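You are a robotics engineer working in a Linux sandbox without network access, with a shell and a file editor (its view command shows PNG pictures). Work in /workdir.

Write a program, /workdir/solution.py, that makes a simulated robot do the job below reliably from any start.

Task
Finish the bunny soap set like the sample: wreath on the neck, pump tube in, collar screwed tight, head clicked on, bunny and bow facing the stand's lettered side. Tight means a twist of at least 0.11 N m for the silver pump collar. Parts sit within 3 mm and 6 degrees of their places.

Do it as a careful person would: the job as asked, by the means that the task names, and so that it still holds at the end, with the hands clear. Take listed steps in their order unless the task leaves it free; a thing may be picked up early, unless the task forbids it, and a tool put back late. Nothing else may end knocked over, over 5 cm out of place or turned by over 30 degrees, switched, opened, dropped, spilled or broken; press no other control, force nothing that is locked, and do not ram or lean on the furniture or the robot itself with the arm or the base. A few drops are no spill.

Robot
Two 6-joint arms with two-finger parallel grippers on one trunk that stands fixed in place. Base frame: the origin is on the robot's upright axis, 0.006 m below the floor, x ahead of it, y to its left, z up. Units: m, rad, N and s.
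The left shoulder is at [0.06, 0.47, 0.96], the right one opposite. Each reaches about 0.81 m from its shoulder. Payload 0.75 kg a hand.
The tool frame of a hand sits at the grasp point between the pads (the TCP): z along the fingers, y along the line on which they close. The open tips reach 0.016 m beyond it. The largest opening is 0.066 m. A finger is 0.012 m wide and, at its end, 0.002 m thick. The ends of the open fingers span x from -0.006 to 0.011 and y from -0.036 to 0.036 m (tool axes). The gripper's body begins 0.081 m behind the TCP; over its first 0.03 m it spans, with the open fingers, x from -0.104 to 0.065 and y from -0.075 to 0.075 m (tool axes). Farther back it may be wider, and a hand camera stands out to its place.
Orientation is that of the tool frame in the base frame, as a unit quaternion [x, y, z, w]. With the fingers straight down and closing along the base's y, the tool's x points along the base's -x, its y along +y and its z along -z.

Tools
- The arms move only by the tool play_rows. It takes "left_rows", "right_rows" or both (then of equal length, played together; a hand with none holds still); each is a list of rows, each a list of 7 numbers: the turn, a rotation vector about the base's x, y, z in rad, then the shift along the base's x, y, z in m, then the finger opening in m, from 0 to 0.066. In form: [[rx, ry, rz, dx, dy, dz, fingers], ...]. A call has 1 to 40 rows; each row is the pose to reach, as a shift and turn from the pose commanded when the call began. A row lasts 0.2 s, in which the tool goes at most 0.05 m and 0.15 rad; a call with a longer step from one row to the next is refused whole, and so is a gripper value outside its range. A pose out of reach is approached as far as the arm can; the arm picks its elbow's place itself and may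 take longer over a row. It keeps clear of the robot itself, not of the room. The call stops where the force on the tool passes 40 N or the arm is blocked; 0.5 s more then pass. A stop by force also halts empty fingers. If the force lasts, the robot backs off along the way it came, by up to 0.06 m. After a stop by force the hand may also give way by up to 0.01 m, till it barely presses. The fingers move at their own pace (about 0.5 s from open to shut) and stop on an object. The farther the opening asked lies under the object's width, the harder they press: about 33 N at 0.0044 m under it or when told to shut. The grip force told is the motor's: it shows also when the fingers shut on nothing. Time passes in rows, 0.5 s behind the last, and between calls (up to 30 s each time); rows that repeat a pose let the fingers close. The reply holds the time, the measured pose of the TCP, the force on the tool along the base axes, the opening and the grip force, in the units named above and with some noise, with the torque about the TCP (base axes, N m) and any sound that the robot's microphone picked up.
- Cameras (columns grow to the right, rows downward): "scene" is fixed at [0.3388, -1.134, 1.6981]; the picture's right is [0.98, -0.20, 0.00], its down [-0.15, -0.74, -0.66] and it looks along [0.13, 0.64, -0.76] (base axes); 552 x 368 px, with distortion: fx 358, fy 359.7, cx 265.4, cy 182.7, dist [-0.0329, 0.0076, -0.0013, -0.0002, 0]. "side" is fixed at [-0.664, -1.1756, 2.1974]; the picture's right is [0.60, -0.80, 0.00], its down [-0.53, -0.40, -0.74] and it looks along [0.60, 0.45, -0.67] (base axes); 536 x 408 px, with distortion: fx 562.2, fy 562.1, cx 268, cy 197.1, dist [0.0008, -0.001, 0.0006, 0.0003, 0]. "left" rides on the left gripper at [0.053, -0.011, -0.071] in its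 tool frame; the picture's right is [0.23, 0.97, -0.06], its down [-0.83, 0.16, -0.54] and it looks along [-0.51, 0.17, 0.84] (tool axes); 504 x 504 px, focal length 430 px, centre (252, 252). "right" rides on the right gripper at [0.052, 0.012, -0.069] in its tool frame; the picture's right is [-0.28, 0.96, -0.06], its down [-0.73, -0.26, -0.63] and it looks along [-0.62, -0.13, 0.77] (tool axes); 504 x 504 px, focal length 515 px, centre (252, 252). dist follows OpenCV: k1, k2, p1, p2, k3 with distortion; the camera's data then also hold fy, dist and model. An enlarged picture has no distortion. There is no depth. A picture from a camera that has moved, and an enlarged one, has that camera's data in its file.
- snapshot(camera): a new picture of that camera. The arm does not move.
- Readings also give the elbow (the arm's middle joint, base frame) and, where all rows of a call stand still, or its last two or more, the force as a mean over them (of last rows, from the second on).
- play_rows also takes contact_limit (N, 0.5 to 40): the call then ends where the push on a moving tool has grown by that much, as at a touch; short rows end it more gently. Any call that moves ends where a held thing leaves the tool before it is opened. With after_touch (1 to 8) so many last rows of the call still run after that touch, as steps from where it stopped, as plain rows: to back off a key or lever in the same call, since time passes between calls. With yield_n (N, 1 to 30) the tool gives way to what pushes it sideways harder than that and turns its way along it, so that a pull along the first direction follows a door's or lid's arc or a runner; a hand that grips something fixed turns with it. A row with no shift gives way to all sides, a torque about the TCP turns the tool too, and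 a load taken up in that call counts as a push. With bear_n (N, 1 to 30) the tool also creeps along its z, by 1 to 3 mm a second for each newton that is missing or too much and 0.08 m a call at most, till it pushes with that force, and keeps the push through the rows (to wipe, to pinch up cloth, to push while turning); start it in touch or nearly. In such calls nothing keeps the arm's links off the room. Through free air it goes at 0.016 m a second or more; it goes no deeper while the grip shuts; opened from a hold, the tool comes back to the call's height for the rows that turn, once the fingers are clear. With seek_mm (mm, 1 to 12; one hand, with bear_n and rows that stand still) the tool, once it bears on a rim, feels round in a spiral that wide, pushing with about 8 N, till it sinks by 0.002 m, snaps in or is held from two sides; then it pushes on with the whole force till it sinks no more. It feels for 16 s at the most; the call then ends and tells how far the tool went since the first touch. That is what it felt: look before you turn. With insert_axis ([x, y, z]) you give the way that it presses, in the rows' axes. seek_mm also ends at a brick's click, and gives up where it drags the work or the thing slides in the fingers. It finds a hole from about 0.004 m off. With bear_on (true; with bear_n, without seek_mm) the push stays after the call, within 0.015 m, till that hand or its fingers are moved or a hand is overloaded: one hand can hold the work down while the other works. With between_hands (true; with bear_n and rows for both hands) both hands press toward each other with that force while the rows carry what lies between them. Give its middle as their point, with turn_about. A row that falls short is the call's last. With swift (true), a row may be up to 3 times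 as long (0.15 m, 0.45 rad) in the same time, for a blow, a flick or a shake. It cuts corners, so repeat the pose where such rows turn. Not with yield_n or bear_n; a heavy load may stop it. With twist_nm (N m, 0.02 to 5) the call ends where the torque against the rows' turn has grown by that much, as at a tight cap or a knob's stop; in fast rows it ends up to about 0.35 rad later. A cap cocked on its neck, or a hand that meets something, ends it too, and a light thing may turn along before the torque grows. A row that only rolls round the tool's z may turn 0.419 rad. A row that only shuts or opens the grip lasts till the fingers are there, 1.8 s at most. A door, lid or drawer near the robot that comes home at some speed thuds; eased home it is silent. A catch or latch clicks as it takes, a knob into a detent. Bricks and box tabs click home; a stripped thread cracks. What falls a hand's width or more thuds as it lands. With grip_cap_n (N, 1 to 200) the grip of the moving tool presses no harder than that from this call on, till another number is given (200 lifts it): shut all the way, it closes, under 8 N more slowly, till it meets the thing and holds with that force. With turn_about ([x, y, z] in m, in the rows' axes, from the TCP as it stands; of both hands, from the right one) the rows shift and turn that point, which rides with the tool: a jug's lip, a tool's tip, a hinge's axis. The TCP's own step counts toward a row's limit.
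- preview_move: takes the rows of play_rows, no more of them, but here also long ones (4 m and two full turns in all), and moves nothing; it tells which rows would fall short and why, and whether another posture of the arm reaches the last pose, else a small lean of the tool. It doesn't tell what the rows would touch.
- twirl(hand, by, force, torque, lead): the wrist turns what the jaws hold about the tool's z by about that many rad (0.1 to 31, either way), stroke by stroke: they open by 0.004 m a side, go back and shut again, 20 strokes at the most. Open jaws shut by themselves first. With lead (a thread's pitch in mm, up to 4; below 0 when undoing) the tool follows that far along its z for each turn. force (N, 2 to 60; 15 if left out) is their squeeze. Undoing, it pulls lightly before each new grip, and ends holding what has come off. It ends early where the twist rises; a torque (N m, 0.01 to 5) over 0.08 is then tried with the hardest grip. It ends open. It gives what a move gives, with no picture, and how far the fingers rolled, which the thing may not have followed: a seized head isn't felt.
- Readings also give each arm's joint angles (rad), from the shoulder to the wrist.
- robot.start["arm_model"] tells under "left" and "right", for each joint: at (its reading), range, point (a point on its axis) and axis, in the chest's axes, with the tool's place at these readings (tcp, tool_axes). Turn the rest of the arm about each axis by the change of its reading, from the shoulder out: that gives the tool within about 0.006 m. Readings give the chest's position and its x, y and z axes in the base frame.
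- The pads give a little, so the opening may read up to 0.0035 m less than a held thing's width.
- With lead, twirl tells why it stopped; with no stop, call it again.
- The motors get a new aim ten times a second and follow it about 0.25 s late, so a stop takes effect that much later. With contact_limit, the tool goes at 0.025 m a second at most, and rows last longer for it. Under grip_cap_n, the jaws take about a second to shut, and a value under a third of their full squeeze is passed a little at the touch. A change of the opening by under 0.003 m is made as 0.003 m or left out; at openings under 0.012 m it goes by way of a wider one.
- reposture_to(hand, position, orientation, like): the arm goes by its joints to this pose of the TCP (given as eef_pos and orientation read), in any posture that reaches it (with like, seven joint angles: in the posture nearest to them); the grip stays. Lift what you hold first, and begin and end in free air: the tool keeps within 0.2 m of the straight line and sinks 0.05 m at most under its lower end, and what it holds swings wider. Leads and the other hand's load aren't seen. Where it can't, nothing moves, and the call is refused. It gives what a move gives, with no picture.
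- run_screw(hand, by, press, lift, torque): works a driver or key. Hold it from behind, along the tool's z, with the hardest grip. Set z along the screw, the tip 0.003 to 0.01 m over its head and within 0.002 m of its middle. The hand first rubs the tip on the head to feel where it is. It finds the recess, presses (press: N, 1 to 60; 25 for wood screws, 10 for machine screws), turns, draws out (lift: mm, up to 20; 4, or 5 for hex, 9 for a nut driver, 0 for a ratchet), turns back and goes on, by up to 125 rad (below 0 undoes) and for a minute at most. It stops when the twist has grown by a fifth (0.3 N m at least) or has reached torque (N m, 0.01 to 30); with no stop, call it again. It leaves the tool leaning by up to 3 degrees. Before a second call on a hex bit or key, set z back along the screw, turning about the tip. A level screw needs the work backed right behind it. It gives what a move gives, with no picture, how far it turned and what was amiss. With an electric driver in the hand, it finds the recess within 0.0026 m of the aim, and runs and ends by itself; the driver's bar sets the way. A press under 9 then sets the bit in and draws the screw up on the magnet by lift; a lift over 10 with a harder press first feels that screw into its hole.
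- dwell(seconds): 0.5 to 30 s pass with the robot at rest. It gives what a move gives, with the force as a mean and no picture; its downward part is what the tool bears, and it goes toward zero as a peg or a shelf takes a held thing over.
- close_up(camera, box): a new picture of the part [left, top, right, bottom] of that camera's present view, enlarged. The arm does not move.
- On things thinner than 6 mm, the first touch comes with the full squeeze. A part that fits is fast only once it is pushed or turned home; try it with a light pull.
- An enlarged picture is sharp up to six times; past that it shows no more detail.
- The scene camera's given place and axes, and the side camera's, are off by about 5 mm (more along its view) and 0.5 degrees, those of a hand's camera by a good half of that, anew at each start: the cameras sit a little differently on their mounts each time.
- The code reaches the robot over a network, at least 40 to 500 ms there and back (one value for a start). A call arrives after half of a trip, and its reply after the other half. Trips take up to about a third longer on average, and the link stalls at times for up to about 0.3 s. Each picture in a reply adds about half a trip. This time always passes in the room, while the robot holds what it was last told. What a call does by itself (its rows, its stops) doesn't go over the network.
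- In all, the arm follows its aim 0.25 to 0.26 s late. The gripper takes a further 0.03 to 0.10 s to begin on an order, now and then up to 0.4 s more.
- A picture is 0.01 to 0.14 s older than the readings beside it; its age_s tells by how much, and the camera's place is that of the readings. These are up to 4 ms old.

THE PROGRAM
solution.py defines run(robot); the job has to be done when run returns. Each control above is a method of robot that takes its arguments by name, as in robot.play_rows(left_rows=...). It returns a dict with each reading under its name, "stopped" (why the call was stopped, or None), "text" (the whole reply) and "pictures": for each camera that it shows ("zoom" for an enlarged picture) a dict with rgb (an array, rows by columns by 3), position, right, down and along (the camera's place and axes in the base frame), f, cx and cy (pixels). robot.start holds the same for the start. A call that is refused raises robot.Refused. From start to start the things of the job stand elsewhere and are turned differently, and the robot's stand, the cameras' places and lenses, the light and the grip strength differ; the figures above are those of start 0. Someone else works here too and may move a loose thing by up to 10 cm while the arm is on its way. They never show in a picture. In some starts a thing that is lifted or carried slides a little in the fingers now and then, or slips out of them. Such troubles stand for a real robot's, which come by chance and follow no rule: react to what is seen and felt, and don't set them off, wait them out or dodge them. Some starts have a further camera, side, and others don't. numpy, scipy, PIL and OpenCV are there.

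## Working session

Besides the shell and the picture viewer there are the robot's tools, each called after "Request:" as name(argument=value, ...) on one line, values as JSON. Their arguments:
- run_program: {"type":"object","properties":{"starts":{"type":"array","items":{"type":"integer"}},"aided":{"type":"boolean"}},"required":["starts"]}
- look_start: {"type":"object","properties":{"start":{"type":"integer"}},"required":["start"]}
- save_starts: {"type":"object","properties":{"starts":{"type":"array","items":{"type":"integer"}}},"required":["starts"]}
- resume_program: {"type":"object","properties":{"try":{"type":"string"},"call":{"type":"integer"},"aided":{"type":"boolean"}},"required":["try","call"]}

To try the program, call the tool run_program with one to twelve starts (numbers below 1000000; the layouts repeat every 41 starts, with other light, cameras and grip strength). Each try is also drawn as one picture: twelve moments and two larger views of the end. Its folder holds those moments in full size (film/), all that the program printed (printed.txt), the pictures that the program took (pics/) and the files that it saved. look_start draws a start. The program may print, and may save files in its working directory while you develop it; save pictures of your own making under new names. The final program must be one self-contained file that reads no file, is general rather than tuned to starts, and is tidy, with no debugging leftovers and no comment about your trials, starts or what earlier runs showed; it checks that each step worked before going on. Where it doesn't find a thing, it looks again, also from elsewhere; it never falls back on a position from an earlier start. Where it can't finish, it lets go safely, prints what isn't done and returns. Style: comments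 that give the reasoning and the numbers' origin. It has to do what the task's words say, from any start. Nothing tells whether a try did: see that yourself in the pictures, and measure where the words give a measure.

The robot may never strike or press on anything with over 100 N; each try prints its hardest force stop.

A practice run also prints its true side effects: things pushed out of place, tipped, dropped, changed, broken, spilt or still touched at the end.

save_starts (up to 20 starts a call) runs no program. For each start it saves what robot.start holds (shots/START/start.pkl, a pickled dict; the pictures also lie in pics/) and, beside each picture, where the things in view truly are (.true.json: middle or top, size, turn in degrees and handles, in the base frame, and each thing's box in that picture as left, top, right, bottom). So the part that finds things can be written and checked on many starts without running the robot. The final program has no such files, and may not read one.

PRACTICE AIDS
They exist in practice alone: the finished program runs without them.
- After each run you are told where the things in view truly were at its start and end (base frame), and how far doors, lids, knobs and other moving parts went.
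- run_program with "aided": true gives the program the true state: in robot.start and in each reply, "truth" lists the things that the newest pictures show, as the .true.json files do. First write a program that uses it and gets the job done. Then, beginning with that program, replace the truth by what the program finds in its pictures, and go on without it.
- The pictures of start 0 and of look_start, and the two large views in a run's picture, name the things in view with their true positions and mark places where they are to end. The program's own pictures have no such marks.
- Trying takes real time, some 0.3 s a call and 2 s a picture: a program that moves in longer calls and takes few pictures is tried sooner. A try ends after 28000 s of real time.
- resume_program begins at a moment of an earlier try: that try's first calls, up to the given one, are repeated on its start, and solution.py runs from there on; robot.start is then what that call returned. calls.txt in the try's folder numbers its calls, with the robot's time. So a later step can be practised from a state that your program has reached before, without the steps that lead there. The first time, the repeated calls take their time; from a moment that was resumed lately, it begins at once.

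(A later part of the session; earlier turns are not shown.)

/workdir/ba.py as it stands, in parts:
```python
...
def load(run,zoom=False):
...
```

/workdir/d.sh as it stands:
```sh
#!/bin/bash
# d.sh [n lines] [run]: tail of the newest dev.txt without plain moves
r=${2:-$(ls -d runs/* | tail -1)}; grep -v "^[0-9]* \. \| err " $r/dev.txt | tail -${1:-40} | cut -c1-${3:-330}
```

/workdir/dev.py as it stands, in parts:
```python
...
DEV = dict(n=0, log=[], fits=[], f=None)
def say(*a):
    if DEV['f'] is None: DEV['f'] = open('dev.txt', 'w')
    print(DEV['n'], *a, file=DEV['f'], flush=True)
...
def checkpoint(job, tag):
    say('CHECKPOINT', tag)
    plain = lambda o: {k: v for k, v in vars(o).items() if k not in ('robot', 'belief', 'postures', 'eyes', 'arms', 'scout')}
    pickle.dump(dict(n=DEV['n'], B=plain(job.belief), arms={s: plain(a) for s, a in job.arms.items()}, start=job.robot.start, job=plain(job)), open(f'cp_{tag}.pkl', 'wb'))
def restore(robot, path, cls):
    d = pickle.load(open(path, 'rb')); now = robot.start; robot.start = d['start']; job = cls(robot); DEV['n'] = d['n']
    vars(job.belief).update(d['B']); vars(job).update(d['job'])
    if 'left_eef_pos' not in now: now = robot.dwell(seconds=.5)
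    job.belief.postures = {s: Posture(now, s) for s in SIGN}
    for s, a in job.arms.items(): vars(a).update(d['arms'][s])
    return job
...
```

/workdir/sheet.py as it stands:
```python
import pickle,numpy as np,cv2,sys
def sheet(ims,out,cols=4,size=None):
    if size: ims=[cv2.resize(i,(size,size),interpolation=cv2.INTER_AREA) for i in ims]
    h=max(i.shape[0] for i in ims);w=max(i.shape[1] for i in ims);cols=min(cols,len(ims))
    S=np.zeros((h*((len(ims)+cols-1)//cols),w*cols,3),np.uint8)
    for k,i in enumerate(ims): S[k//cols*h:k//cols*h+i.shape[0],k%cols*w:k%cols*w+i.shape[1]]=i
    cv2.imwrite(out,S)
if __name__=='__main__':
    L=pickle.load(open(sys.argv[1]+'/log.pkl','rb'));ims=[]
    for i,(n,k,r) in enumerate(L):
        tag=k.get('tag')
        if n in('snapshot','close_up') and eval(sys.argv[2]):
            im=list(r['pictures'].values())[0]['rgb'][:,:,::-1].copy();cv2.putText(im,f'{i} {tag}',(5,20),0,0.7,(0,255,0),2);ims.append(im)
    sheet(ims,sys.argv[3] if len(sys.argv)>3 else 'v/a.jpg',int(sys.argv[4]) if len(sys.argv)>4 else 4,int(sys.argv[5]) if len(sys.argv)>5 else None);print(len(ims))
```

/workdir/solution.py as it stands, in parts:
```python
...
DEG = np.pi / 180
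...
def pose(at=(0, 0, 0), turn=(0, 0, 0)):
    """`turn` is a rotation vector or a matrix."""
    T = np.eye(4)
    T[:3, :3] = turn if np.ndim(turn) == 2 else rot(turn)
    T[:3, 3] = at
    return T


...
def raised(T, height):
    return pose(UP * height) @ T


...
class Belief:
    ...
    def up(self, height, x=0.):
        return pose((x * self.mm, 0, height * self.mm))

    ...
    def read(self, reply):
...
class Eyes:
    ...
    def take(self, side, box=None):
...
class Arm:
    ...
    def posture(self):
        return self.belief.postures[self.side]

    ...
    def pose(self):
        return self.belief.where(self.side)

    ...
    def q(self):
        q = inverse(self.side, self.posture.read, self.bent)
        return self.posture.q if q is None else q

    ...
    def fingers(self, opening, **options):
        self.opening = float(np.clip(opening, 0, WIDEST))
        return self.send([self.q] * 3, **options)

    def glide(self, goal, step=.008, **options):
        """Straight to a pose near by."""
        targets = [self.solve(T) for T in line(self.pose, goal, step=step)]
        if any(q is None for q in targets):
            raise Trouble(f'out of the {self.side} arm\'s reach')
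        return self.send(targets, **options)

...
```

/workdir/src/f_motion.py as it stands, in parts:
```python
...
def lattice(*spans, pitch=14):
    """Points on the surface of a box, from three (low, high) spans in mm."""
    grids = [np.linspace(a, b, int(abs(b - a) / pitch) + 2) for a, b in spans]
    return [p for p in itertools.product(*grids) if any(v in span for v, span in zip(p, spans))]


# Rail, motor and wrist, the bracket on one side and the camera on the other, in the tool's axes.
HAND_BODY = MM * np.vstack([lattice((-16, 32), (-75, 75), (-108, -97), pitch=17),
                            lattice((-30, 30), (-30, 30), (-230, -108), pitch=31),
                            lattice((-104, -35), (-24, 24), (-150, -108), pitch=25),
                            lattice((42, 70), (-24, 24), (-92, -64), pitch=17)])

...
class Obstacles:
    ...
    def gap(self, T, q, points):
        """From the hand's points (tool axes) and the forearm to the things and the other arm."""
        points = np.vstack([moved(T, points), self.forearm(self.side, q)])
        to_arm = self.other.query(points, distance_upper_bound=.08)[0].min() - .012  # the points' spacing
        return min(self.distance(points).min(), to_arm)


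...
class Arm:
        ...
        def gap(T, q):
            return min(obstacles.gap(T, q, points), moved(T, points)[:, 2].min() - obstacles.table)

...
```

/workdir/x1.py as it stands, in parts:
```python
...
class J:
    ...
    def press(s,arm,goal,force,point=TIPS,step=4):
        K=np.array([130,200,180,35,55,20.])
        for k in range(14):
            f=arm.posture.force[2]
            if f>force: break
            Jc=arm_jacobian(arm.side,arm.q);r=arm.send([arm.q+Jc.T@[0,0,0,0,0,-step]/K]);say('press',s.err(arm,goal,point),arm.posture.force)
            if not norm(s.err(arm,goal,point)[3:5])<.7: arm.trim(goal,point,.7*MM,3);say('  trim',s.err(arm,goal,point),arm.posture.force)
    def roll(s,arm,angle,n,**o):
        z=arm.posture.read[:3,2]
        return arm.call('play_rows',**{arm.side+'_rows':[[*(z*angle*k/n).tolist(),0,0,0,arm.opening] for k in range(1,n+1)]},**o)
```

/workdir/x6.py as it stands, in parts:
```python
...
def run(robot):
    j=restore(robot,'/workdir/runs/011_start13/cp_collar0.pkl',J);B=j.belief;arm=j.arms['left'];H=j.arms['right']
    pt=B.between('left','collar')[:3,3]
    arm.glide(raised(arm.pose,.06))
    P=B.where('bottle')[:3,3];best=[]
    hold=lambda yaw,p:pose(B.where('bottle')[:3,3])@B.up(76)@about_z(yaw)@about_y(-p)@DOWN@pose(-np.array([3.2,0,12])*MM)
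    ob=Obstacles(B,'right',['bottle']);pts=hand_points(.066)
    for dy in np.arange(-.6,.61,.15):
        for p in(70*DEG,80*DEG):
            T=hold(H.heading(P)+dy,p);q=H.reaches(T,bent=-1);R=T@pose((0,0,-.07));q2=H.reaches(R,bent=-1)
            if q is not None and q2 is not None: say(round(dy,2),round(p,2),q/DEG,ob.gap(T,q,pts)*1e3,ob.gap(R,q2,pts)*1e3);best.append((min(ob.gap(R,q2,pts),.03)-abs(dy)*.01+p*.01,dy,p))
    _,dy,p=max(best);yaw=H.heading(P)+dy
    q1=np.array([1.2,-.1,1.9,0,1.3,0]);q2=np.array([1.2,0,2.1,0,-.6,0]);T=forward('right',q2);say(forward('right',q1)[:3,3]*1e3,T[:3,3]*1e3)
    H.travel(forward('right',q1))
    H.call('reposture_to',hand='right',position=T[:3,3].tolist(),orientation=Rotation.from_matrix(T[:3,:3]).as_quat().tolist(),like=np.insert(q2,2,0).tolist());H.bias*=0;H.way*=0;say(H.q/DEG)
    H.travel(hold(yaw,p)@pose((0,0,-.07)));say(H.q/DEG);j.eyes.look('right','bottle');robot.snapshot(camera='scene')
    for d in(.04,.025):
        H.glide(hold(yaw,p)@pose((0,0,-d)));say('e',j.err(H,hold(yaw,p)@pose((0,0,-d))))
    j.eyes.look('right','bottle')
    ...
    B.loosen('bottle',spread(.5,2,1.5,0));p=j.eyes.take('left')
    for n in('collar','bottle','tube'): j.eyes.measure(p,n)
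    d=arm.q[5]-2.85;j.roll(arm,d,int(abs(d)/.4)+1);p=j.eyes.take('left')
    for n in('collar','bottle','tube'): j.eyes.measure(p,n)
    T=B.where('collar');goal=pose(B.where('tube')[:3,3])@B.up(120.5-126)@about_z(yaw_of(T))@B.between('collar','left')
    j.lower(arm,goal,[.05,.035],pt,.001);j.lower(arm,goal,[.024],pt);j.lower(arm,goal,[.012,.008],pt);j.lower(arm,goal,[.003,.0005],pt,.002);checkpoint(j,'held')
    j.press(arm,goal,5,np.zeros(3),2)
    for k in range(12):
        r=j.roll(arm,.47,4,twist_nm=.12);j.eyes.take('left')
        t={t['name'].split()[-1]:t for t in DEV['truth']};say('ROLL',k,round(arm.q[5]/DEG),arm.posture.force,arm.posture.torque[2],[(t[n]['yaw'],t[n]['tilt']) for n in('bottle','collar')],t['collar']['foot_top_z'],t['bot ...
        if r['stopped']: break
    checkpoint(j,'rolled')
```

View /workdir/v/a.jpg

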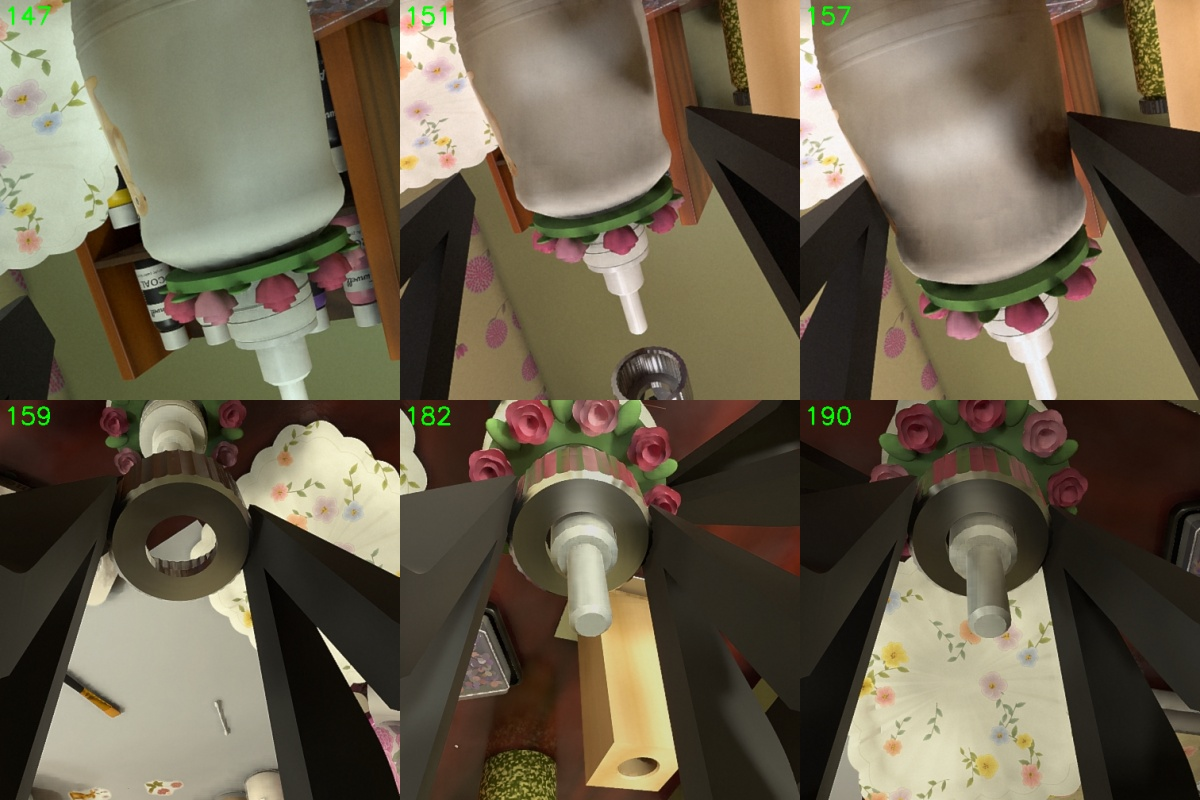

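```bash
cd /workdir && cat > x7.py <<'EOF'
@harness
def run(robot):
    j=restore(robot,'/workdir/runs/014_start13/cp_rolled.pkl',J);B=j.belief;arm=j.arms['left'];H=j.arms['right']
    goal=arm.pose;j.press(arm,goal,5,np.zeros(3),2);step=.1;n=0;arm.fingers(0,grip_cap_n=200);H.fingers(0,grip_cap_n=200)
    for k in range(60):
        r=j.roll(arm,step,1);T=arm.posture.torque[2]
        if k%4==0 or step<.1 or T>.1:
            j.eyes.take('left');t={t['name'].split()[-1]:t for t in DEV['truth']};say('ROLL',k,round(arm.q[5]/DEG,1),arm.posture.force,T,H.posture.torque[2],[(t[n]['yaw'],t[n]['tilt']) for n in('bottle','collar')],t['collar']['foot_top_z'],round(arm.pose[2,3]*1e3,1))
        if T>.13 and step>.05: step=.02
        if T>.3 or arm.q[5]<-2.8: break
        if arm.posture.force[2]<3: j.press(arm,pose(goal[:3,3],arm.pose[:3,:3]),4,np.zeros(3),2)
    checkpoint(j,'tight')
EOF
sed -i 's/if not norm(s.err(arm,goal,point)\[3:5\])<.7:/if 0:/' x1.py
cat src/[a-f]_*.py dev.py x1.py x7.py > solution.py
```

```text
(no output)
```

Request:
resume_program(try="014_start13", call=190, aided=true)

```text
start 13: the program ran to its end; ended at 222 s after 5 calls; force stops 0; side effects: set bottle is still touched; set collar is still touched; picture: runs/015_start13/film.png
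truly, at the start (base frame, m): marble soap stand middle [0.42, -0.046, 0.765], turned -151.0 degrees; small bunny bottle middle [0.393, 0.101, 0.819], turned 38.0 degrees; paper rose wreath middle [0.292, 0.118, 0.763], turned -147.0 degrees; white pump tube middle [0.341, 0.226, 0.837], turned 179.0 degrees; purple satin bow middle [0.282, 0.043, 0.764], turned -13.0 degrees; oval guest soap middle [0.274, -0.263, 0.767], turned -90.0 degrees; silver pump collar middle [0.228, 0.069, 0.765], turned 33.0 degrees; silver pump head middle [0.287, -0.102, 0.766], turned -59.0 degrees; tall pump holder middle [0.341, 0.226, 0.816], turned -97.0 degrees; sample soap set middle [0.357, -0.211, 0.856], turned -92.0 degrees; sealed sequin box middle [0.453, 0.281, 0.772], turned -70.0 degrees; glitter jar lid middle [0.384, 0.448, 0.878], turned -129.0 degrees; black plastic tray middle [0.453, 0.281, 0.763], turned -70.0 degrees; scalloped paper plate middle [0.545, 0.122, 0.806], turned -68.0 degrees; wrapped napkin pack middle [0.571, 0.13, 0.803], turned -67.0 degrees; paint bottle cap middle [0.53, 0.446, 0.991], turned -22.0 degrees
truly, at the end (base frame, m): marble soap stand middle [0.42, -0.046, 0.765], turned -151.0 degrees; small bunny bottle middle [0.394, 0.101, 0.819], turned 40.0 degrees; paper rose wreath middle [0.394, 0.102, 0.865], turned -130.0 degrees; white pump tube middle [0.394, 0.102, 0.843], turned 177.0 degrees; purple satin bow middle [0.282, 0.043, 0.764], turned -13.0 degrees; oval guest soap middle [0.274, -0.263, 0.767], turned -90.0 degrees; silver pump collar middle [0.394, 0.101, 0.883], turned -157.0 degrees; silver pump head middle [0.287, -0.102, 0.766], turned -59.0 degrees; tall pump holder middle [0.341, 0.226, 0.816], turned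 -97.0 degrees; scalloped paper plate middle [0.545, 0.122, 0.806], turned -68.0 degrees; wrapped napkin pack middle [0.571, 0.13, 0.803], turned -67.0 degrees; sealed sequin box middle [0.453, 0.281, 0.772], turned -70.0 degrees; black plastic tray middle [0.453, 0.281, 0.763], turned -70.0 degrees; gel pen cap middle [0.604, 0.078, 0.763], turned 91.0 degrees; sample soap set middle [0.357, -0.211, 0.856], turned -92.0 degrees; flat paintbrush middle [0.534, -0.144, 0.761], turned -2.0 degrees
```

```bash
cd /workdir && ./d.sh 70 "" 200
```

```text
191 press [ 0.  -0.   0.1  0.1 -0.1 -0.1] [ 0.1 -1.7  5.9]
195 ROLL 0 44.2 [ 5.  -5.9  7.8] 0.54 -0.47 [(40.0, 0), (-157.0, 0)] [0.875, 0.891] 896.5
195 CHECKPOINT tight
195 wall 12.619870662689209 cpu 0.030246673
```

```bash
cd /workdir && cat > x7.py <<'EOF'
@harness
def run(robot):
    j=restore(robot,'/workdir/runs/015_start13/cp_tight.pkl',J);B=j.belief;arm=j.arms['left'];H=j.arms['right']
    def rep(k):
        T=arm.posture.torque[2]
        j.eyes.take('right',[240,330,400,490]);t={t['name'].split()[-1]:t for t in DEV['truth']};say('ROLL',k,round(arm.q[5]/DEG,1),arm.posture.force,T,H.posture.torque[2],[(t[n]['yaw'],t[n]['tilt']) for n in('bottle','collar')],t['collar']['foot_top_z'],round(arm.pose[2,3]*1e3,1))
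    rep(0)
    for a in [-.05,-.03,-.03,-.03,-.03,-.03,-.3,-.4,.4,.25,.03,.03,.03,.03,-.4,-.4,-.8,-.8,-.8,-.8,.8,.8,.8,.4,.2,.2,.2,.2]:
        if arm.q[5]-a>2.9: continue
        if a>0 and arm.posture.torque[2]>.3: continue
        r=j.roll(arm,a,int(abs(a)/.1)+1,**({'twist_nm':.2} if a>.1 else {}));rep(a)
EOF
cat src/[a-f]_*.py dev.py x1.py x7.py > solution.py
```

```text
(no output)
```

Request:
resume_program(try="015_start13", call=195, aided=true)

```text
start 13: the program ran to its end; ended at 262 s after 51 calls; force stops 0; side effects: set bottle is still touched; set collar is still touched; picture: runs/016_start13/film.png
truly, at the start (base frame, m): marble soap stand middle [0.42, -0.046, 0.765], turned -151.0 degrees; small bunny bottle middle [0.393, 0.101, 0.819], turned 38.0 degrees; paper rose wreath middle [0.292, 0.118, 0.763], turned -147.0 degrees; white pump tube middle [0.341, 0.226, 0.837], turned 179.0 degrees; purple satin bow middle [0.282, 0.043, 0.764], turned -13.0 degrees; oval guest soap middle [0.274, -0.263, 0.767], turned -90.0 degrees; silver pump collar middle [0.228, 0.069, 0.765], turned 33.0 degrees; silver pump head middle [0.287, -0.102, 0.766], turned -59.0 degrees; tall pump holder middle [0.341, 0.226, 0.816], turned -97.0 degrees; sample soap set middle [0.357, -0.211, 0.856], turned -92.0 degrees; sealed sequin box middle [0.453, 0.281, 0.772], turned -70.0 degrees; glitter jar lid middle [0.384, 0.448, 0.878], turned -129.0 degrees; black plastic tray middle [0.453, 0.281, 0.763], turned -70.0 degrees; scalloped paper plate middle [0.545, 0.122, 0.806], turned -68.0 degrees; wrapped napkin pack middle [0.571, 0.13, 0.803], turned -67.0 degrees; paint bottle cap middle [0.53, 0.446, 0.991], turned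 -22.0 degrees
truly, at the end (base frame, m): marble soap stand middle [0.42, -0.046, 0.765], turned -151.0 degrees; small bunny bottle middle [0.393, 0.102, 0.819], turned 41.0 degrees; paper rose wreath middle [0.392, 0.103, 0.865], turned -129.0 degrees; white pump tube middle [0.393, 0.103, 0.844], turned 178.0 degrees; purple satin bow middle [0.282, 0.043, 0.764], turned -13.0 degrees; oval guest soap middle [0.274, -0.263, 0.767], turned -90.0 degrees; silver pump collar middle [0.392, 0.103, 0.883], turned -160.0 degrees; silver pump head middle [0.287, -0.102, 0.766], turned -59.0 degrees; tall pump holder middle [0.341, 0.226, 0.816], turned -97.0 degrees; scalloped paper plate middle [0.545, 0.122, 0.806], turned -68.0 degrees; wrapped napkin pack middle [0.571, 0.13, 0.803], turned -67.0 degrees; sealed sequin box middle [0.453, 0.281, 0.772], turned -70.0 degrees; black plastic tray middle [0.453, 0.281, 0.763], turned -70.0 degrees; gel pen cap middle [0.604, 0.078, 0.763], turned 91.0 degrees; sample soap set middle [0.357, -0.211, 0.856], turned -92.0 degrees; flat paintbrush middle [0.534, -0.144, 0.761], turned -2.0 degrees
```

```bash
cd /workdir && ./d.sh 70 "" 130; python3 - <<'EOF'
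import pickle,numpy as np,cv2,glob
from sheet import sheet
L=pickle.load(open(sorted(glob.glob('/workdir/runs/*'))[-1]+'/log.pkl','rb'))['log']
ims=[]
for i,(n,k,r) in enumerate(L):
  if n=='close_up':
    im=list(r['pictures'].values())[0]['rgb'][:,:,::-1].copy();cv2.putText(im,str(i+196),(5,30),0,1,(0,255,0),2);ims.append(im)
sheet([ims[0],ims[8],ims[len(ims)*2//3],ims[-1]],'v/a.jpg',4,350)
EOF
```

```text
196 ROLL 0 44.2 [ 4.6 -4.8  6.7] 0.54 -0.48 [(40.0, 0), (-157.0, 0)] [0.875, 0.891] 896.5
198 ROLL -0.05 43.9 [-1.4 -0.3  3.9] 0.12 -0.17 [(40.0, 0), (-157.0, 0)] [0.875, 0.891] 896.5
200 ROLL -0.03 44.6 [-2.9  3.1  1.9] 0.03 0.04 [(40.0, 0), (-156.0, 0)] [0.875, 0.891] 896.5
202 ROLL -0.03 45.9 [-2.6  3.7  1.5] -0.02 -0.03 [(40.0, 0), (-155.0, 0)] [0.875, 0.891] 896.5
204 ROLL -0.03 47.7 [-3.3  3.   1.7] -0.05 0.02 [(40.0, 0), (-153.0, 0)] [0.875, 0.891] 896.5
206 ROLL -0.03 49.5 [-3.6  2.8  2. ] -0.03 -0.05 [(40.0, 0), (-152.0, 0)] [0.875, 0.891] 896.5
208 ROLL -0.03 51.6 [ 2.9 -3.1  4.5] -0.04 0.02 [(40.0, 0), (-150.0, 0)] [0.875, 0.891] 896.5
210 ROLL -0.3 68.8 [-2.9  2.   3.5] -0.03 -0.02 [(40.0, 0), (-133.0, 0)] [0.875, 0.891] 896.6
212 ROLL -0.4 92.3 [-3.2  3.1  2.3] 0.01 -0.07 [(40.0, 0), (-109.0, 0)] [0.875, 0.891] 897.1
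214 ROLL 0.4 69.6 [-3.9  4.4 -0.5] -0.02 -0.01 [(40.0, 0), (-132.0, 0)] [0.875, 0.891] 897.0
216 ROLL 0.25 55.3 [-3.3  4.4 -0.7] 0.04 0.0 [(40.0, 0), (-146.0, 0)] [0.875, 0.891] 896.9
218 ROLL 0.03 53.4 [ 1.8 -2.3  3.1] 0.03 0.04 [(40.0, 0), (-148.0, 0)] [0.875, 0.891] 896.9
220 ROLL 0.03 51.8 [ 1.4 -1.7  2.7] 0.03 0.01 [(40.0, 0), (-150.0, 0)] [0.875, 0.891] 896.9
222 ROLL 0.03 49.8 [-3.6  4.5 -1.7] 0.0 -0.04 [(40.0, 0), (-152.0, 0)] [0.875, 0.891] 896.9
224 ROLL 0.03 48.6 [-0.2 -0.5  1.6] 0.01 0.01 [(40.0, 0), (-153.0, 0)] [0.875, 0.891] 896.9
226 ROLL -0.4 70.7 [-2.7  3.   3.4] 0.01 0.01 [(40.0, 0), (-131.0, 0)] [0.875, 0.891] 897.0
228 ROLL -0.4 93.9 [-2.9  2.6  2.4] -0.01 -0.01 [(40.0, 0), (-108.0, 0)] [0.875, 0.891] 897.2
230 ROLL -0.8 139.8 [-2.5  3.7  1.2] -0.04 -0.02 [(40.0, 0), (-62.0, 0)] [0.876, 0.891] 897.3
232 ROLL 0.8 94.8 [-2.9  3.9 -1.7] 0.0 0.01 [(40.0, 1), (-107.0, 1)] [0.875, 0.891] 896.9
234 ROLL 0.8 48.8 [-4.   4.5 -0.6] 0.03 -0.06 [(40.0, 1), (-153.0, 1)] [0.875, 0.891] 896.5
235 ! l [391.4  98.6 896.4] F 1 0 3 T 0.0 o 31.5 29 {'twist_nm': 0.2} {'stopped': 'stopped in row 3 (left hand): the torque grew b
236 ROLL 0.8 44.2 [ 0.8 -0.4  2.6] 0.0 -0.02 [(40.0, 0), (-157.0, 0)] [0.875, 0.891] 896.7
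237 ! l [391.3  98.6 896.4] F 4 -4 3 T -0.01 o 31.5 29 {'twist_nm': 0.2} {'stopped': 'stopped in row 3 (left hand): the torque gre
238 ROLL 0.4 43.3 [ 3.8 -4.2  3. ] -0.01 -0.02 [(41.0, 0), (-158.0, 0)] [0.875, 0.891] 896.7
239 ! l [391.5  98.7 896.4] F 2 -2 2 T -0.02 o 31.5 29 {'twist_nm': 0.2} {'stopped': 'stopped in row 3 (left hand): the torque gre
240 ROLL 0.2 42.3 [ 2.5 -2.2  2.2] -0.02 0.01 [(41.0, 0), (-158.0, 0)] [0.875, 0.891] 896.7
241 ! l [391.5  98.8 896.4] F 3 -3 3 T -0.05 o 31.5 29 {'twist_nm': 0.2} {'stopped': 'stopped in row 3 (left hand): the torque gre
242 ROLL 0.2 41.8 [ 3.4 -3.3  2.9] -0.05 -0.01 [(41.0, 1), (-159.0, 1)] [0.875, 0.891] 896.7
243 ! l [391.3  99.  896.5] F 3 -3 3 T -0.01 o 31.5 29 {'twist_nm': 0.2} {'stopped': 'stopped in row 3 (left hand): the torque gre
244 ROLL 0.2 41.2 [ 3.1 -2.6  3.4] -0.01 -0.05 [(41.0, 1), (-159.0, 1)] [0.875, 0.891] 896.8
245 ! l [390.8  99.3 896.6] F 4 -3 3 T 0.02 o 31.5 29 {'twist_nm': 0.2} {'stopped': 'stopped in row 3 (left hand): the torque grew
246 ROLL 0.2 40.2 [ 3.7 -3.1  2.8] 0.02 -0.02 [(41.0, 1), (-160.0, 1)] [0.875, 0.891] 896.9
246 wall 122.03191947937012 cpu 0.306721535
```

View /workdir/v/a.jpg

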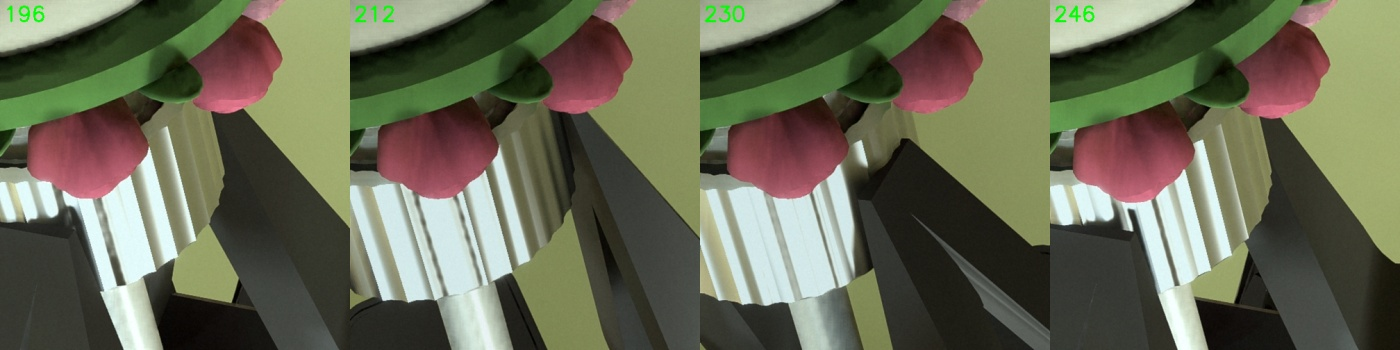

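```bash
cd /workdir && ls runs/016_start13/film runs/016_start13 | head -40; python3 -c "
import cv2,glob
for f in sorted(glob.glob('runs/016_start13/film/*'))[-3:]: print(f,cv2.imread(f).shape)
print(cv2.imread('runs/016_start13/film.png').shape)"
```

```text
runs/016_start13:
calls.txt
dev.txt
film
film.png
fits.pkl
log.pkl
pics
printed.txt
solution.py

runs/016_start13/film:
00_216s.png
01_216s.png
02_229s.png
03_229s.png
04_229s.png
05_241s.png
06_241s.png
07_255s.png
08_255s.png
09_255s.png
10_262s.png
11_262s.png
runs/016_start13/film/09_255s.png (400, 640, 3)
runs/016_start13/film/10_262s.png (400, 640, 3)
runs/016_start13/film/11_262s.png (400, 640, 3)
(1000, 1280, 3)
```

View /workdir/runs/016_start13/film.png

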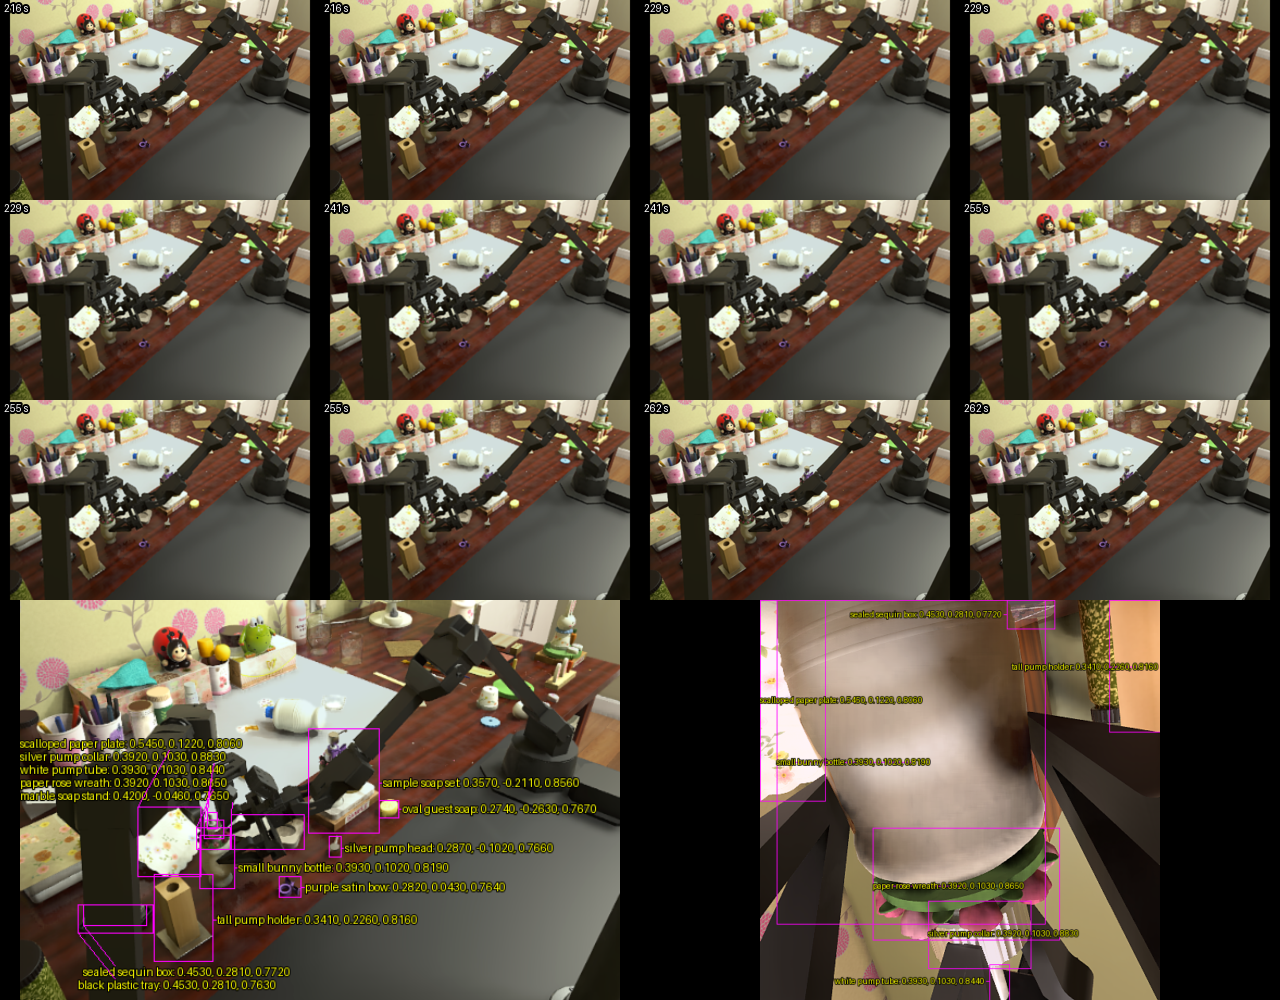

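```bash
cd /workdir
python3 - <<'EOF'
s=open('/workdir/src/f_motion.py').read()
s=s.replace("lattice((-16, 32), (-75, 75), (-108, -97), pitch=17)","lattice((-20, 32), (-75, 75), (-108, -81), pitch=18)")
s=s.replace("lattice((-104, -35), (-24, 24), (-150, -108), pitch=25)","lattice((-110, -35), (-24, 24), (-140, -96), pitch=26)")
s=s.replace("lattice((42, 70), (-24, 24)","lattice((42, 67), (-24, 24)")
open('/workdir/src/f_motion.py','w').write(s)
s=open('/workdir/x6.py').read()
s=s.replace("for p in(70*DEG,80*DEG)","for p in(80*DEG,)").replace("say(round(dy,2),round(p,2),q/DEG,ob.gap(T,q,pts)*1e3,ob.gap(R,q2,pts)*1e3);","")
s=s.replace("r=j.roll(arm,.47,4,twist_nm=.12);j.eyes.take('left')","r=j.roll(arm,.47,4,twist_nm=.1);j.eyes.take('right',[200,250,450,500])")
open('/workdir/x6.py','w').write(s)
EOF
cat src/[a-f]_*.py dev.py x1.py x6.py > solution.py
```

```text
(no output)
```

Request:
resume_program(try="011_start13", call=140, aided=true)

```text
start 13: the program ran to its end; ended at 223 s after 56 calls; force stops 0; side effects: set bottle is still touched; set collar is still touched; picture: runs/017_start13/film.png
truly, at the start (base frame, m): marble soap stand middle [0.42, -0.046, 0.765], turned -151.0 degrees; small bunny bottle middle [0.393, 0.101, 0.819], turned 38.0 degrees; paper rose wreath middle [0.292, 0.118, 0.763], turned -147.0 degrees; white pump tube middle [0.341, 0.226, 0.837], turned 179.0 degrees; purple satin bow middle [0.282, 0.043, 0.764], turned -13.0 degrees; oval guest soap middle [0.274, -0.263, 0.767], turned -90.0 degrees; silver pump collar middle [0.228, 0.069, 0.765], turned 33.0 degrees; silver pump head middle [0.287, -0.102, 0.766], turned -59.0 degrees; tall pump holder middle [0.341, 0.226, 0.816],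 turned -97.0 degrees; sample soap set middle [0.357, -0.211, 0.856], turned -92.0 degrees; sealed sequin box middle [0.453, 0.281, 0.772], turned -70.0 degrees; glitter jar lid middle [0.384, 0.448, 0.878], turned -129.0 degrees; black plastic tray middle [0.453, 0.281, 0.763], turned -70.0 degrees; scalloped paper plate middle [0.545, 0.122, 0.806], turned -68.0 degrees; wrapped napkin pack middle [0.571, 0.13, 0.803], turned -67.0 degrees; paint bottle cap middle [0.53, 0.446, 0.991], turned -22.0 degrees
truly, at the end (base frame, m): marble soap stand middle [0.42, -0.046, 0.765], turned -151.0 degrees; small bunny bottle middle [0.393, 0.102, 0.819], turned 39.0 degrees; paper rose wreath middle [0.393, 0.103, 0.865], turned -131.0 degrees; white pump tube middle [0.393, 0.102, 0.843], turned 179.0 degrees; purple satin bow middle [0.282, 0.043, 0.764], turned -13.0 degrees; oval guest soap middle [0.274, -0.263, 0.767], turned -90.0 degrees; silver pump collar middle [0.393, 0.102, 0.881], turned 1.0 degrees; silver pump head middle [0.287, -0.102, 0.766], turned -59.0 degrees; tall pump holder middle [0.341, 0.226, 0.816], turned -97.0 degrees; scalloped paper plate middle [0.545, 0.122, 0.806], turned -68.0 degrees; wrapped napkin pack middle [0.571, 0.13, 0.803], turned -67.0 degrees; sealed sequin box middle [0.453, 0.281, 0.772], turned -70.0 degrees; black plastic tray middle [0.453, 0.281, 0.763], turned -70.0 degrees; gel pen cap middle [0.604, 0.078, 0.763], turned 91.0 degrees; sample soap set middle [0.357, -0.211, 0.856], turned -92.0 degrees; flat paintbrush middle [0.534, -0.144, 0.761], turned -2.0 degrees
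```

```bash
cd /workdir && ./d.sh 32 "" 150
```

```text
150 e [ 0.3  0.2  0.  -0.4  0.1 -0.1]
151 fit bottle 0.69 chi 1 0.4d 0.4mm
152 e [0.  0.2 0.1 0.2 0.3 0.3]
153 e [-0.   0.1  0.1  0.1 -0.6 -0.3]
154 e [-0.1 -0.4 -0.4  2.4 -1.2 -0.1]
155    TRUE small bunny bottle [0.393, 0.101, 0.819] 39.0 0 [0.757, 0.881]
157    TRUE small bunny bottle [0.393, 0.101, 0.819] 39.0 0 [0.757, 0.881]
159 fit collar 0.74 chi 0 0.1d 0.0mm
159 fit bottle 0.83 chi 0 0.4d 0.3mm
159 fit tube 0.54 chi 1 0.2d 0.8mm
161 fit collar 0.71 chi 0 0.1d 0.0mm
161 fit tube 0.43 chi 0 0.2d 0.2mm
163    trimmed [-0.3  0.   0.  -0.4  0.1 -0.1]
167    trimmed [-0.1 -0.1  0.   0.2  0.1  2.2]
169    trimmed [-0.1 -0.1  0.  -0.4 -0.3  1. ]
171    trimmed [ 0.2  0.1  0.  -0.3  0.5 -1. ]
171 CHECKPOINT held
172 press [ 0.2  0.1  0.  -0.   0.2 -0.5] [-1.2  1.2  5.9]
174 ROLL 0 136 [ 0.3 -1.7  8.3] 0.01 [(39.0, 0), (-62.0, 0)] [0.875, 0.891] [0.757, 0.881]
176 ROLL 1 109 [-2.4  1.6  3.9] 0.0 [(39.0, 0), (-89.0, 0)] [0.875, 0.891] [0.757, 0.881]
178 ROLL 2 82 [-2.1  1.   4.3] 0.01 [(39.0, 0), (-116.0, 0)] [0.875, 0.891] [0.757, 0.881]
180 ROLL 3 55 [-1.5  2.1  3.3] 0.02 [(39.0, 0), (-143.0, 0)] [0.875, 0.891] [0.757, 0.881]
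182 ROLL 4 28 [-1.4  2.3  4.6] 0.02 [(39.0, 0), (-170.0, 0)] [0.874, 0.89] [0.757, 0.882]
184 ROLL 5 1 [-2.5  2.1  3.5] 0.01 [(39.0, 0), (163.0, 0)] [0.874, 0.89] [0.757, 0.882]
186 ROLL 6 -26 [-1.2  0.9  4.2] 0.03 [(39.0, 1), (136.0, 1)] [0.874, 0.89] [0.757, 0.882]
188 ROLL 7 -53 [-1.5  2.4  3.9] 0.02 [(39.0, 0), (109.0, 0)] [0.874, 0.89] [0.757, 0.882]
190 ROLL 8 -80 [-3.   2.7  2.5] 0.01 [(39.0, 0), (81.0, 0)] [0.874, 0.89] [0.757, 0.882]
192 ROLL 9 -107 [-3.3  3.   2.2] 0.04 [(39.0, 0), (54.0, 0)] [0.873, 0.889] [0.757, 0.882]
194 ROLL 10 -134 [-1.3  0.7  2.2] 0.02 [(39.0, 0), (27.0, 1)] [0.873, 0.889] [0.757, 0.882]
196 ROLL 11 -161 [-0.1  1.5  3.2] 0.01 [(39.0, 0), (1.0, 1)] [0.873, 0.889] [0.757, 0.882]
196 CHECKPOINT rolled
196 wall 134.50353002548218 cpu 0.9382600909999999
```

```bash
cd /workdir && cat > x7.py <<'EOF'
@harness
def run(robot):
    j=restore(robot,'/workdir/runs/017_start13/cp_rolled.pkl',J);B=j.belief;arm=j.arms['left'];H=j.arms['right']
    def rep(k):
        T=arm.posture.torque[2]
        j.eyes.take('right',[200,250,450,500]);t={t['name'].split()[-1]:t for t in DEV['truth']};say('ROLL',k,round(arm.q[5]/DEG,1),arm.posture.force,T,H.posture.torque[2],[(t[n]['yaw'],t[n]['tilt']) for n in('bottle','collar','wreath')],t['collar']['foot_top_z'],round(arm.pose[2,3]*1e3,1))
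    done=False
    for stroke in range(4):
        arm.fingers(.043)
        if stroke==0: arm.glide(raised(arm.pose,.004))
        d=arm.q[5]-2.85;j.roll(arm,d,int(abs(d)/.4)+1);arm.fingers(0,grip_cap_n=15);rep('grip')
        for k in range(6):
            r=j.roll(arm,.94,8,twist_nm=.08);rep(k)
            if r['stopped']: done=True;break
        if done: break
    checkpoint(j,'snug');arm.fingers(0,grip_cap_n=200)
    for k in range(40):
        j.roll(arm,.02,1);rep(k)
        if arm.posture.torque[2]>.25: break
    checkpoint(j,'tight')
EOF
cat src/[a-f]_*.py dev.py x1.py x7.py > solution.py
```

```text
(no output)
```

Request:
resume_program(try="017_start13", call=196, aided=true)

```text
start 13: the program ran to its end; ended at 252 s after 24 calls; force stops 0; side effects: set bottle is still touched; set collar is still touched; picture: runs/018_start13/film.png
truly, at the start (base frame, m): marble soap stand middle [0.42, -0.046, 0.765], turned -151.0 degrees; small bunny bottle middle [0.393, 0.101, 0.819], turned 38.0 degrees; paper rose wreath middle [0.292, 0.118, 0.763], turned -147.0 degrees; white pump tube middle [0.341, 0.226, 0.837], turned 179.0 degrees; purple satin bow middle [0.282, 0.043, 0.764], turned -13.0 degrees; oval guest soap middle [0.274, -0.263, 0.767], turned -90.0 degrees; silver pump collar middle [0.228, 0.069, 0.765], turned 33.0 degrees; silver pump head middle [0.287, -0.102, 0.766], turned -59.0 degrees; tall pump holder middle [0.341, 0.226, 0.816], turned -97.0 degrees; sample soap set middle [0.357, -0.211, 0.856], turned -92.0 degrees; sealed sequin box middle [0.453, 0.281, 0.772], turned -70.0 degrees; glitter jar lid middle [0.384, 0.448, 0.878], turned -129.0 degrees; black plastic tray middle [0.453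, 0.281, 0.763], turned -70.0 degrees; scalloped paper plate middle [0.545, 0.122, 0.806], turned -68.0 degrees; wrapped napkin pack middle [0.571, 0.13, 0.803], turned -67.0 degrees; paint bottle cap middle [0.53, 0.446, 0.991], turned -22.0 degrees
truly, at the end (base frame, m): marble soap stand middle [0.42, -0.046, 0.765], turned -151.0 degrees; small bunny bottle middle [0.395, 0.102, 0.821], turned 39.0 degrees; paper rose wreath middle [0.396, 0.104, 0.867], turned -131.0 degrees; white pump tube middle [0.395, 0.102, 0.845], turned 179.0 degrees; purple satin bow middle [0.282, 0.043, 0.764], turned -13.0 degrees; oval guest soap middle [0.274, -0.263, 0.767], turned -90.0 degrees; silver pump collar middle [0.395, 0.104, 0.88], turned 71.0 degrees; silver pump head middle [0.287, -0.102, 0.766], turned -59.0 degrees; tall pump holder middle [0.341, 0.226, 0.816], turned -97.0 degrees; scalloped paper plate middle [0.545, 0.122, 0.806], turned -68.0 degrees; wrapped napkin pack middle [0.571, 0.13, 0.803], turned -67.0 degrees; sealed sequin box middle [0.453, 0.281, 0.772], turned -70.0 degrees; black plastic tray middle [0.453, 0.281, 0.763], turned -70.0 degrees; gel pen cap middle [0.604, 0.078, 0.763], turned 91.0 degrees; sample soap set middle [0.357, -0.211, 0.856], turned -92.0 degrees; flat paintbrush middle [0.534, -0.144, 0.761], turned -2.0 degrees
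```

```bash
cd /workdir && ./d.sh 60 "" 150
```

```text
201 ROLL grip 162.2 [ 6.  -6.7 -0.9] 0.01 -0.03 [(39.0, 0), (-1.0, 0), (-131.0, 0)] [0.873, 0.889] 895.8
203 ROLL 0 107.5 [-2.7  2.6  0.6] 0.03 -0.04 [(39.0, 1), (-54.0, 1), (-131.0, 1)] [0.874, 0.891] 897.4
205 ROLL 1 52.8 [-6.   5.6 -6.9] 0.05 -0.01 [(39.0, 1), (-108.0, 1), (-130.0, 1)] [0.874, 0.891] 898.7
207 ROLL 2 -1.9 [-6.4  7.8 -6.8] 0.09 -0.02 [(39.0, 3), (-161.0, 3), (-131.0, 3)] [0.873, 0.891] 899.6
209 ROLL 3 -56.5 [-2.7  5.8 -7. ] 0.02 -0.02 [(39.0, 3), (145.0, 3), (-131.0, 3)] [0.873, 0.89] 900.1
211 ROLL 4 -110.8 [-6.1  8.7 -5.6] 0.0 -0.05 [(39.0, 2), (91.0, 2), (-130.0, 2)] [0.872, 0.889] 900.2
212 ! l [393.2 102.2 900.8] F -3 3 -1 T -0.1 o 31.9 13 {'twist_nm': 0.08} {'stopped': 'stopped in row 6 (left hand): the torque grew by the amount ask
213 ROLL 5 -146.1 [-3.2  3.  -0.6] -0.1 0.11 [(39.0, 2), (71.0, 2), (-131.0, 2)] [0.872, 0.889] 901.7
213 CHECKPOINT snug
216 ROLL 0 -145.8 [ 3.6 -3.   1.3] -0.09 0.01 [(39.0, 2), (71.0, 2), (-131.0, 2)] [0.872, 0.889] 901.7
218 ROLL 1 -145.8 [-1.6  1.7 -0.4] 0.24 -0.17 [(39.0, 2), (71.0, 2), (-131.0, 2)] [0.872, 0.889] 901.7
220 ROLL 2 -146.6 [ 4.3 -3.4  2.7] 0.28 -0.26 [(39.0, 2), (71.0, 2), (-131.0, 2)] [0.871, 0.889] 901.5
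220 CHECKPOINT tight
220 wall 80.51511716842651 cpu 0.17113423600000005
```

```bash
cd /workdir
cat > x7.py <<'EOF'
@harness
def run(robot):
    j=restore(robot,'/workdir/runs/018_start13/cp_tight.pkl',J);B=j.belief;arm=j.arms['left'];H=j.arms['right']
    def rep(k,pic=True):
        T=arm.posture.torque[2]
        if pic: j.eyes.take('right',[200,250,450,500])
        t={t['name'].split()[-1]:t for t in DEV['truth']};say('R',k,round(arm.q[5]/DEG,1),T,H.posture.torque[2],[t[n]['yaw'] for n in('bottle','collar')] if pic else '')
    rep(0);j.roll(arm,-.04,1);rep(0)
    for k in range(12): j.roll(arm,-.012,1);rep(k,k%2)
    for k in range(20): j.roll(arm,.02,1);rep(k,k%2)
    j.roll(arm,-.05,1);rep(0)
    for k in range(12): j.roll(arm,-.02,1);rep(k,k%2)
EOF
cat src/[a-f]_*.py dev.py x1.py x7.py > solution.py
```

```text
(no output)
```

Request:
resume_program(try="018_start13", call=220, aided=true)

```text
start 13: the program ran to its end; ended at 301 s after 71 calls; force stops 0; side effects: set bottle is still touched; set collar is still touched; picture: runs/019_start13/film.png
truly, at the start (base frame, m): marble soap stand middle [0.42, -0.046, 0.765], turned -151.0 degrees; small bunny bottle middle [0.393, 0.101, 0.819], turned 38.0 degrees; paper rose wreath middle [0.292, 0.118, 0.763], turned -147.0 degrees; white pump tube middle [0.341, 0.226, 0.837], turned 179.0 degrees; purple satin bow middle [0.282, 0.043, 0.764], turned -13.0 degrees; oval guest soap middle [0.274, -0.263, 0.767], turned -90.0 degrees; silver pump collar middle [0.228, 0.069, 0.765], turned 33.0 degrees; silver pump head middle [0.287, -0.102, 0.766], turned -59.0 degrees; tall pump holder middle [0.341, 0.226, 0.816], turned -97.0 degrees; sample soap set middle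 [0.357, -0.211, 0.856], turned -92.0 degrees; sealed sequin box middle [0.453, 0.281, 0.772], turned -70.0 degrees; glitter jar lid middle [0.384, 0.448, 0.878], turned -129.0 degrees; black plastic tray middle [0.453, 0.281, 0.763], turned -70.0 degrees; scalloped paper plate middle [0.545, 0.122, 0.806], turned -68.0 degrees; wrapped napkin pack middle [0.571, 0.13, 0.803], turned -67.0 degrees; paint bottle cap middle [0.53, 0.446, 0.991], turned -22.0 degrees
truly, at the end (base frame, m): marble soap stand middle [0.42, -0.046, 0.765], turned -151.0 degrees; small bunny bottle middle [0.393, 0.102, 0.821], turned 43.0 degrees; paper rose wreath middle [0.393, 0.104, 0.866], turned -127.0 degrees; white pump tube middle [0.393, 0.103, 0.845], turned -178.0 degrees; purple satin bow middle [0.282, 0.043, 0.764], turned -13.0 degrees; oval guest soap middle [0.274, -0.263, 0.767], turned -90.0 degrees; silver pump collar middle [0.393, 0.104, 0.88], turned 72.0 degrees; silver pump head middle [0.287, -0.102, 0.766], turned -59.0 degrees; tall pump holder middle [0.341, 0.226, 0.816], turned -97.0 degrees; scalloped paper plate middle [0.545, 0.122, 0.806], turned -68.0 degrees; wrapped napkin pack middle [0.571, 0.13, 0.803], turned -67.0 degrees; sealed sequin box middle [0.453, 0.281, 0.772], turned -70.0 degrees; black plastic tray middle [0.453, 0.281, 0.763], turned -70.0 degrees; gel pen cap middle [0.604, 0.078, 0.763], turned 91.0 degrees; sample soap set middle [0.357, -0.211, 0.856], turned -92.0 degrees; flat paintbrush middle [0.534, -0.144, 0.761], turned -2.0 degrees
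```

```bash
cd /workdir && ./d.sh 60 "" 250
```

```text
221 R 0 -146.6 0.26 -0.25 [39.0, 71.0]
223 R 0 -146.7 -0.08 0.0 [39.0, 71.0]
224 R 0 -146.7 -0.12 0.08 
226 R 1 -146.5 -0.22 0.11 [39.0, 71.0]
227 R 2 -145.4 -0.13 0.1 
229 R 3 -144.7 -0.16 0.09 [39.0, 73.0]
230 R 4 -143.2 -0.08 0.03 
232 R 5 -142.8 0.01 0.04 [39.0, 74.0]
233 R 6 -141.7 0.02 0.04 
235 R 7 -141.2 -0.01 -0.03 [39.0, 76.0]
236 R 8 -140.7 0.0 0.0 
238 R 9 -139.4 -0.03 0.0 [40.0, 78.0]
239 R 10 -139.0 -0.08 0.03 
241 R 11 -138.4 -0.07 0.02 [40.0, 78.0]
242 R 0 -138.8 0.04 -0.02 
244 R 1 -139.7 0.07 -0.02 [40.0, 77.0]
245 R 2 -141.1 0.05 -0.07 
247 R 3 -142.0 0.05 -0.01 [40.0, 75.0]
248 R 4 -143.0 0.1 -0.02 
250 R 5 -143.8 0.14 -0.07 [40.0, 73.0]
251 R 6 -144.7 0.19 -0.1 
253 R 7 -145.3 0.3 -0.2 [40.0, 72.0]
254 R 8 -146.0 0.22 -0.22 
256 R 9 -147.1 0.4 -0.29 [39.0, 70.0]
257 R 10 -147.9 0.36 -0.34 
259 R 11 -148.3 0.44 -0.35 [39.0, 69.0]
260 R 12 -149.9 0.52 -0.4 
262 R 13 -150.4 0.52 -0.46 [39.0, 68.0]
263 R 14 -151.7 0.56 -0.42 
265 R 15 -152.5 0.57 -0.47 [39.0, 68.0]
266 R 16 -153.8 0.65 -0.48 
268 R 17 -154.6 0.64 -0.51 [39.0, 67.0]
269 R 18 -156.5 0.54 -0.45 
271 R 19 -157.4 0.54 -0.45 [39.0, 66.0]
273 R 0 -157.6 0.17 -0.15 [39.0, 66.0]
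274 R 0 -157.6 -0.08 0.08 
276 R 1 -157.0 -0.18 0.12 [39.0, 66.0]
277 R 2 -156.5 -0.29 0.22 
279 R 3 -155.5 -0.33 0.2 [40.0, 67.0]
280 R 4 -154.1 -0.26 0.2 
282 R 5 -152.7 -0.21 0.14 [41.0, 69.0]
283 R 6 -151.7 -0.26 0.16 
285 R 7 -150.6 -0.27 0.15 [43.0, 71.0]
286 R 8 -149.8 -0.31 0.17 
288 R 9 -148.6 -0.3 0.24 [43.0, 71.0]
289 R 10 -147.3 -0.28 0.18 
291 R 11 -146.6 -0.37 0.26 [43.0, 72.0]
291 wall 137.50445008277893 cpu 0.38868384600000006
```

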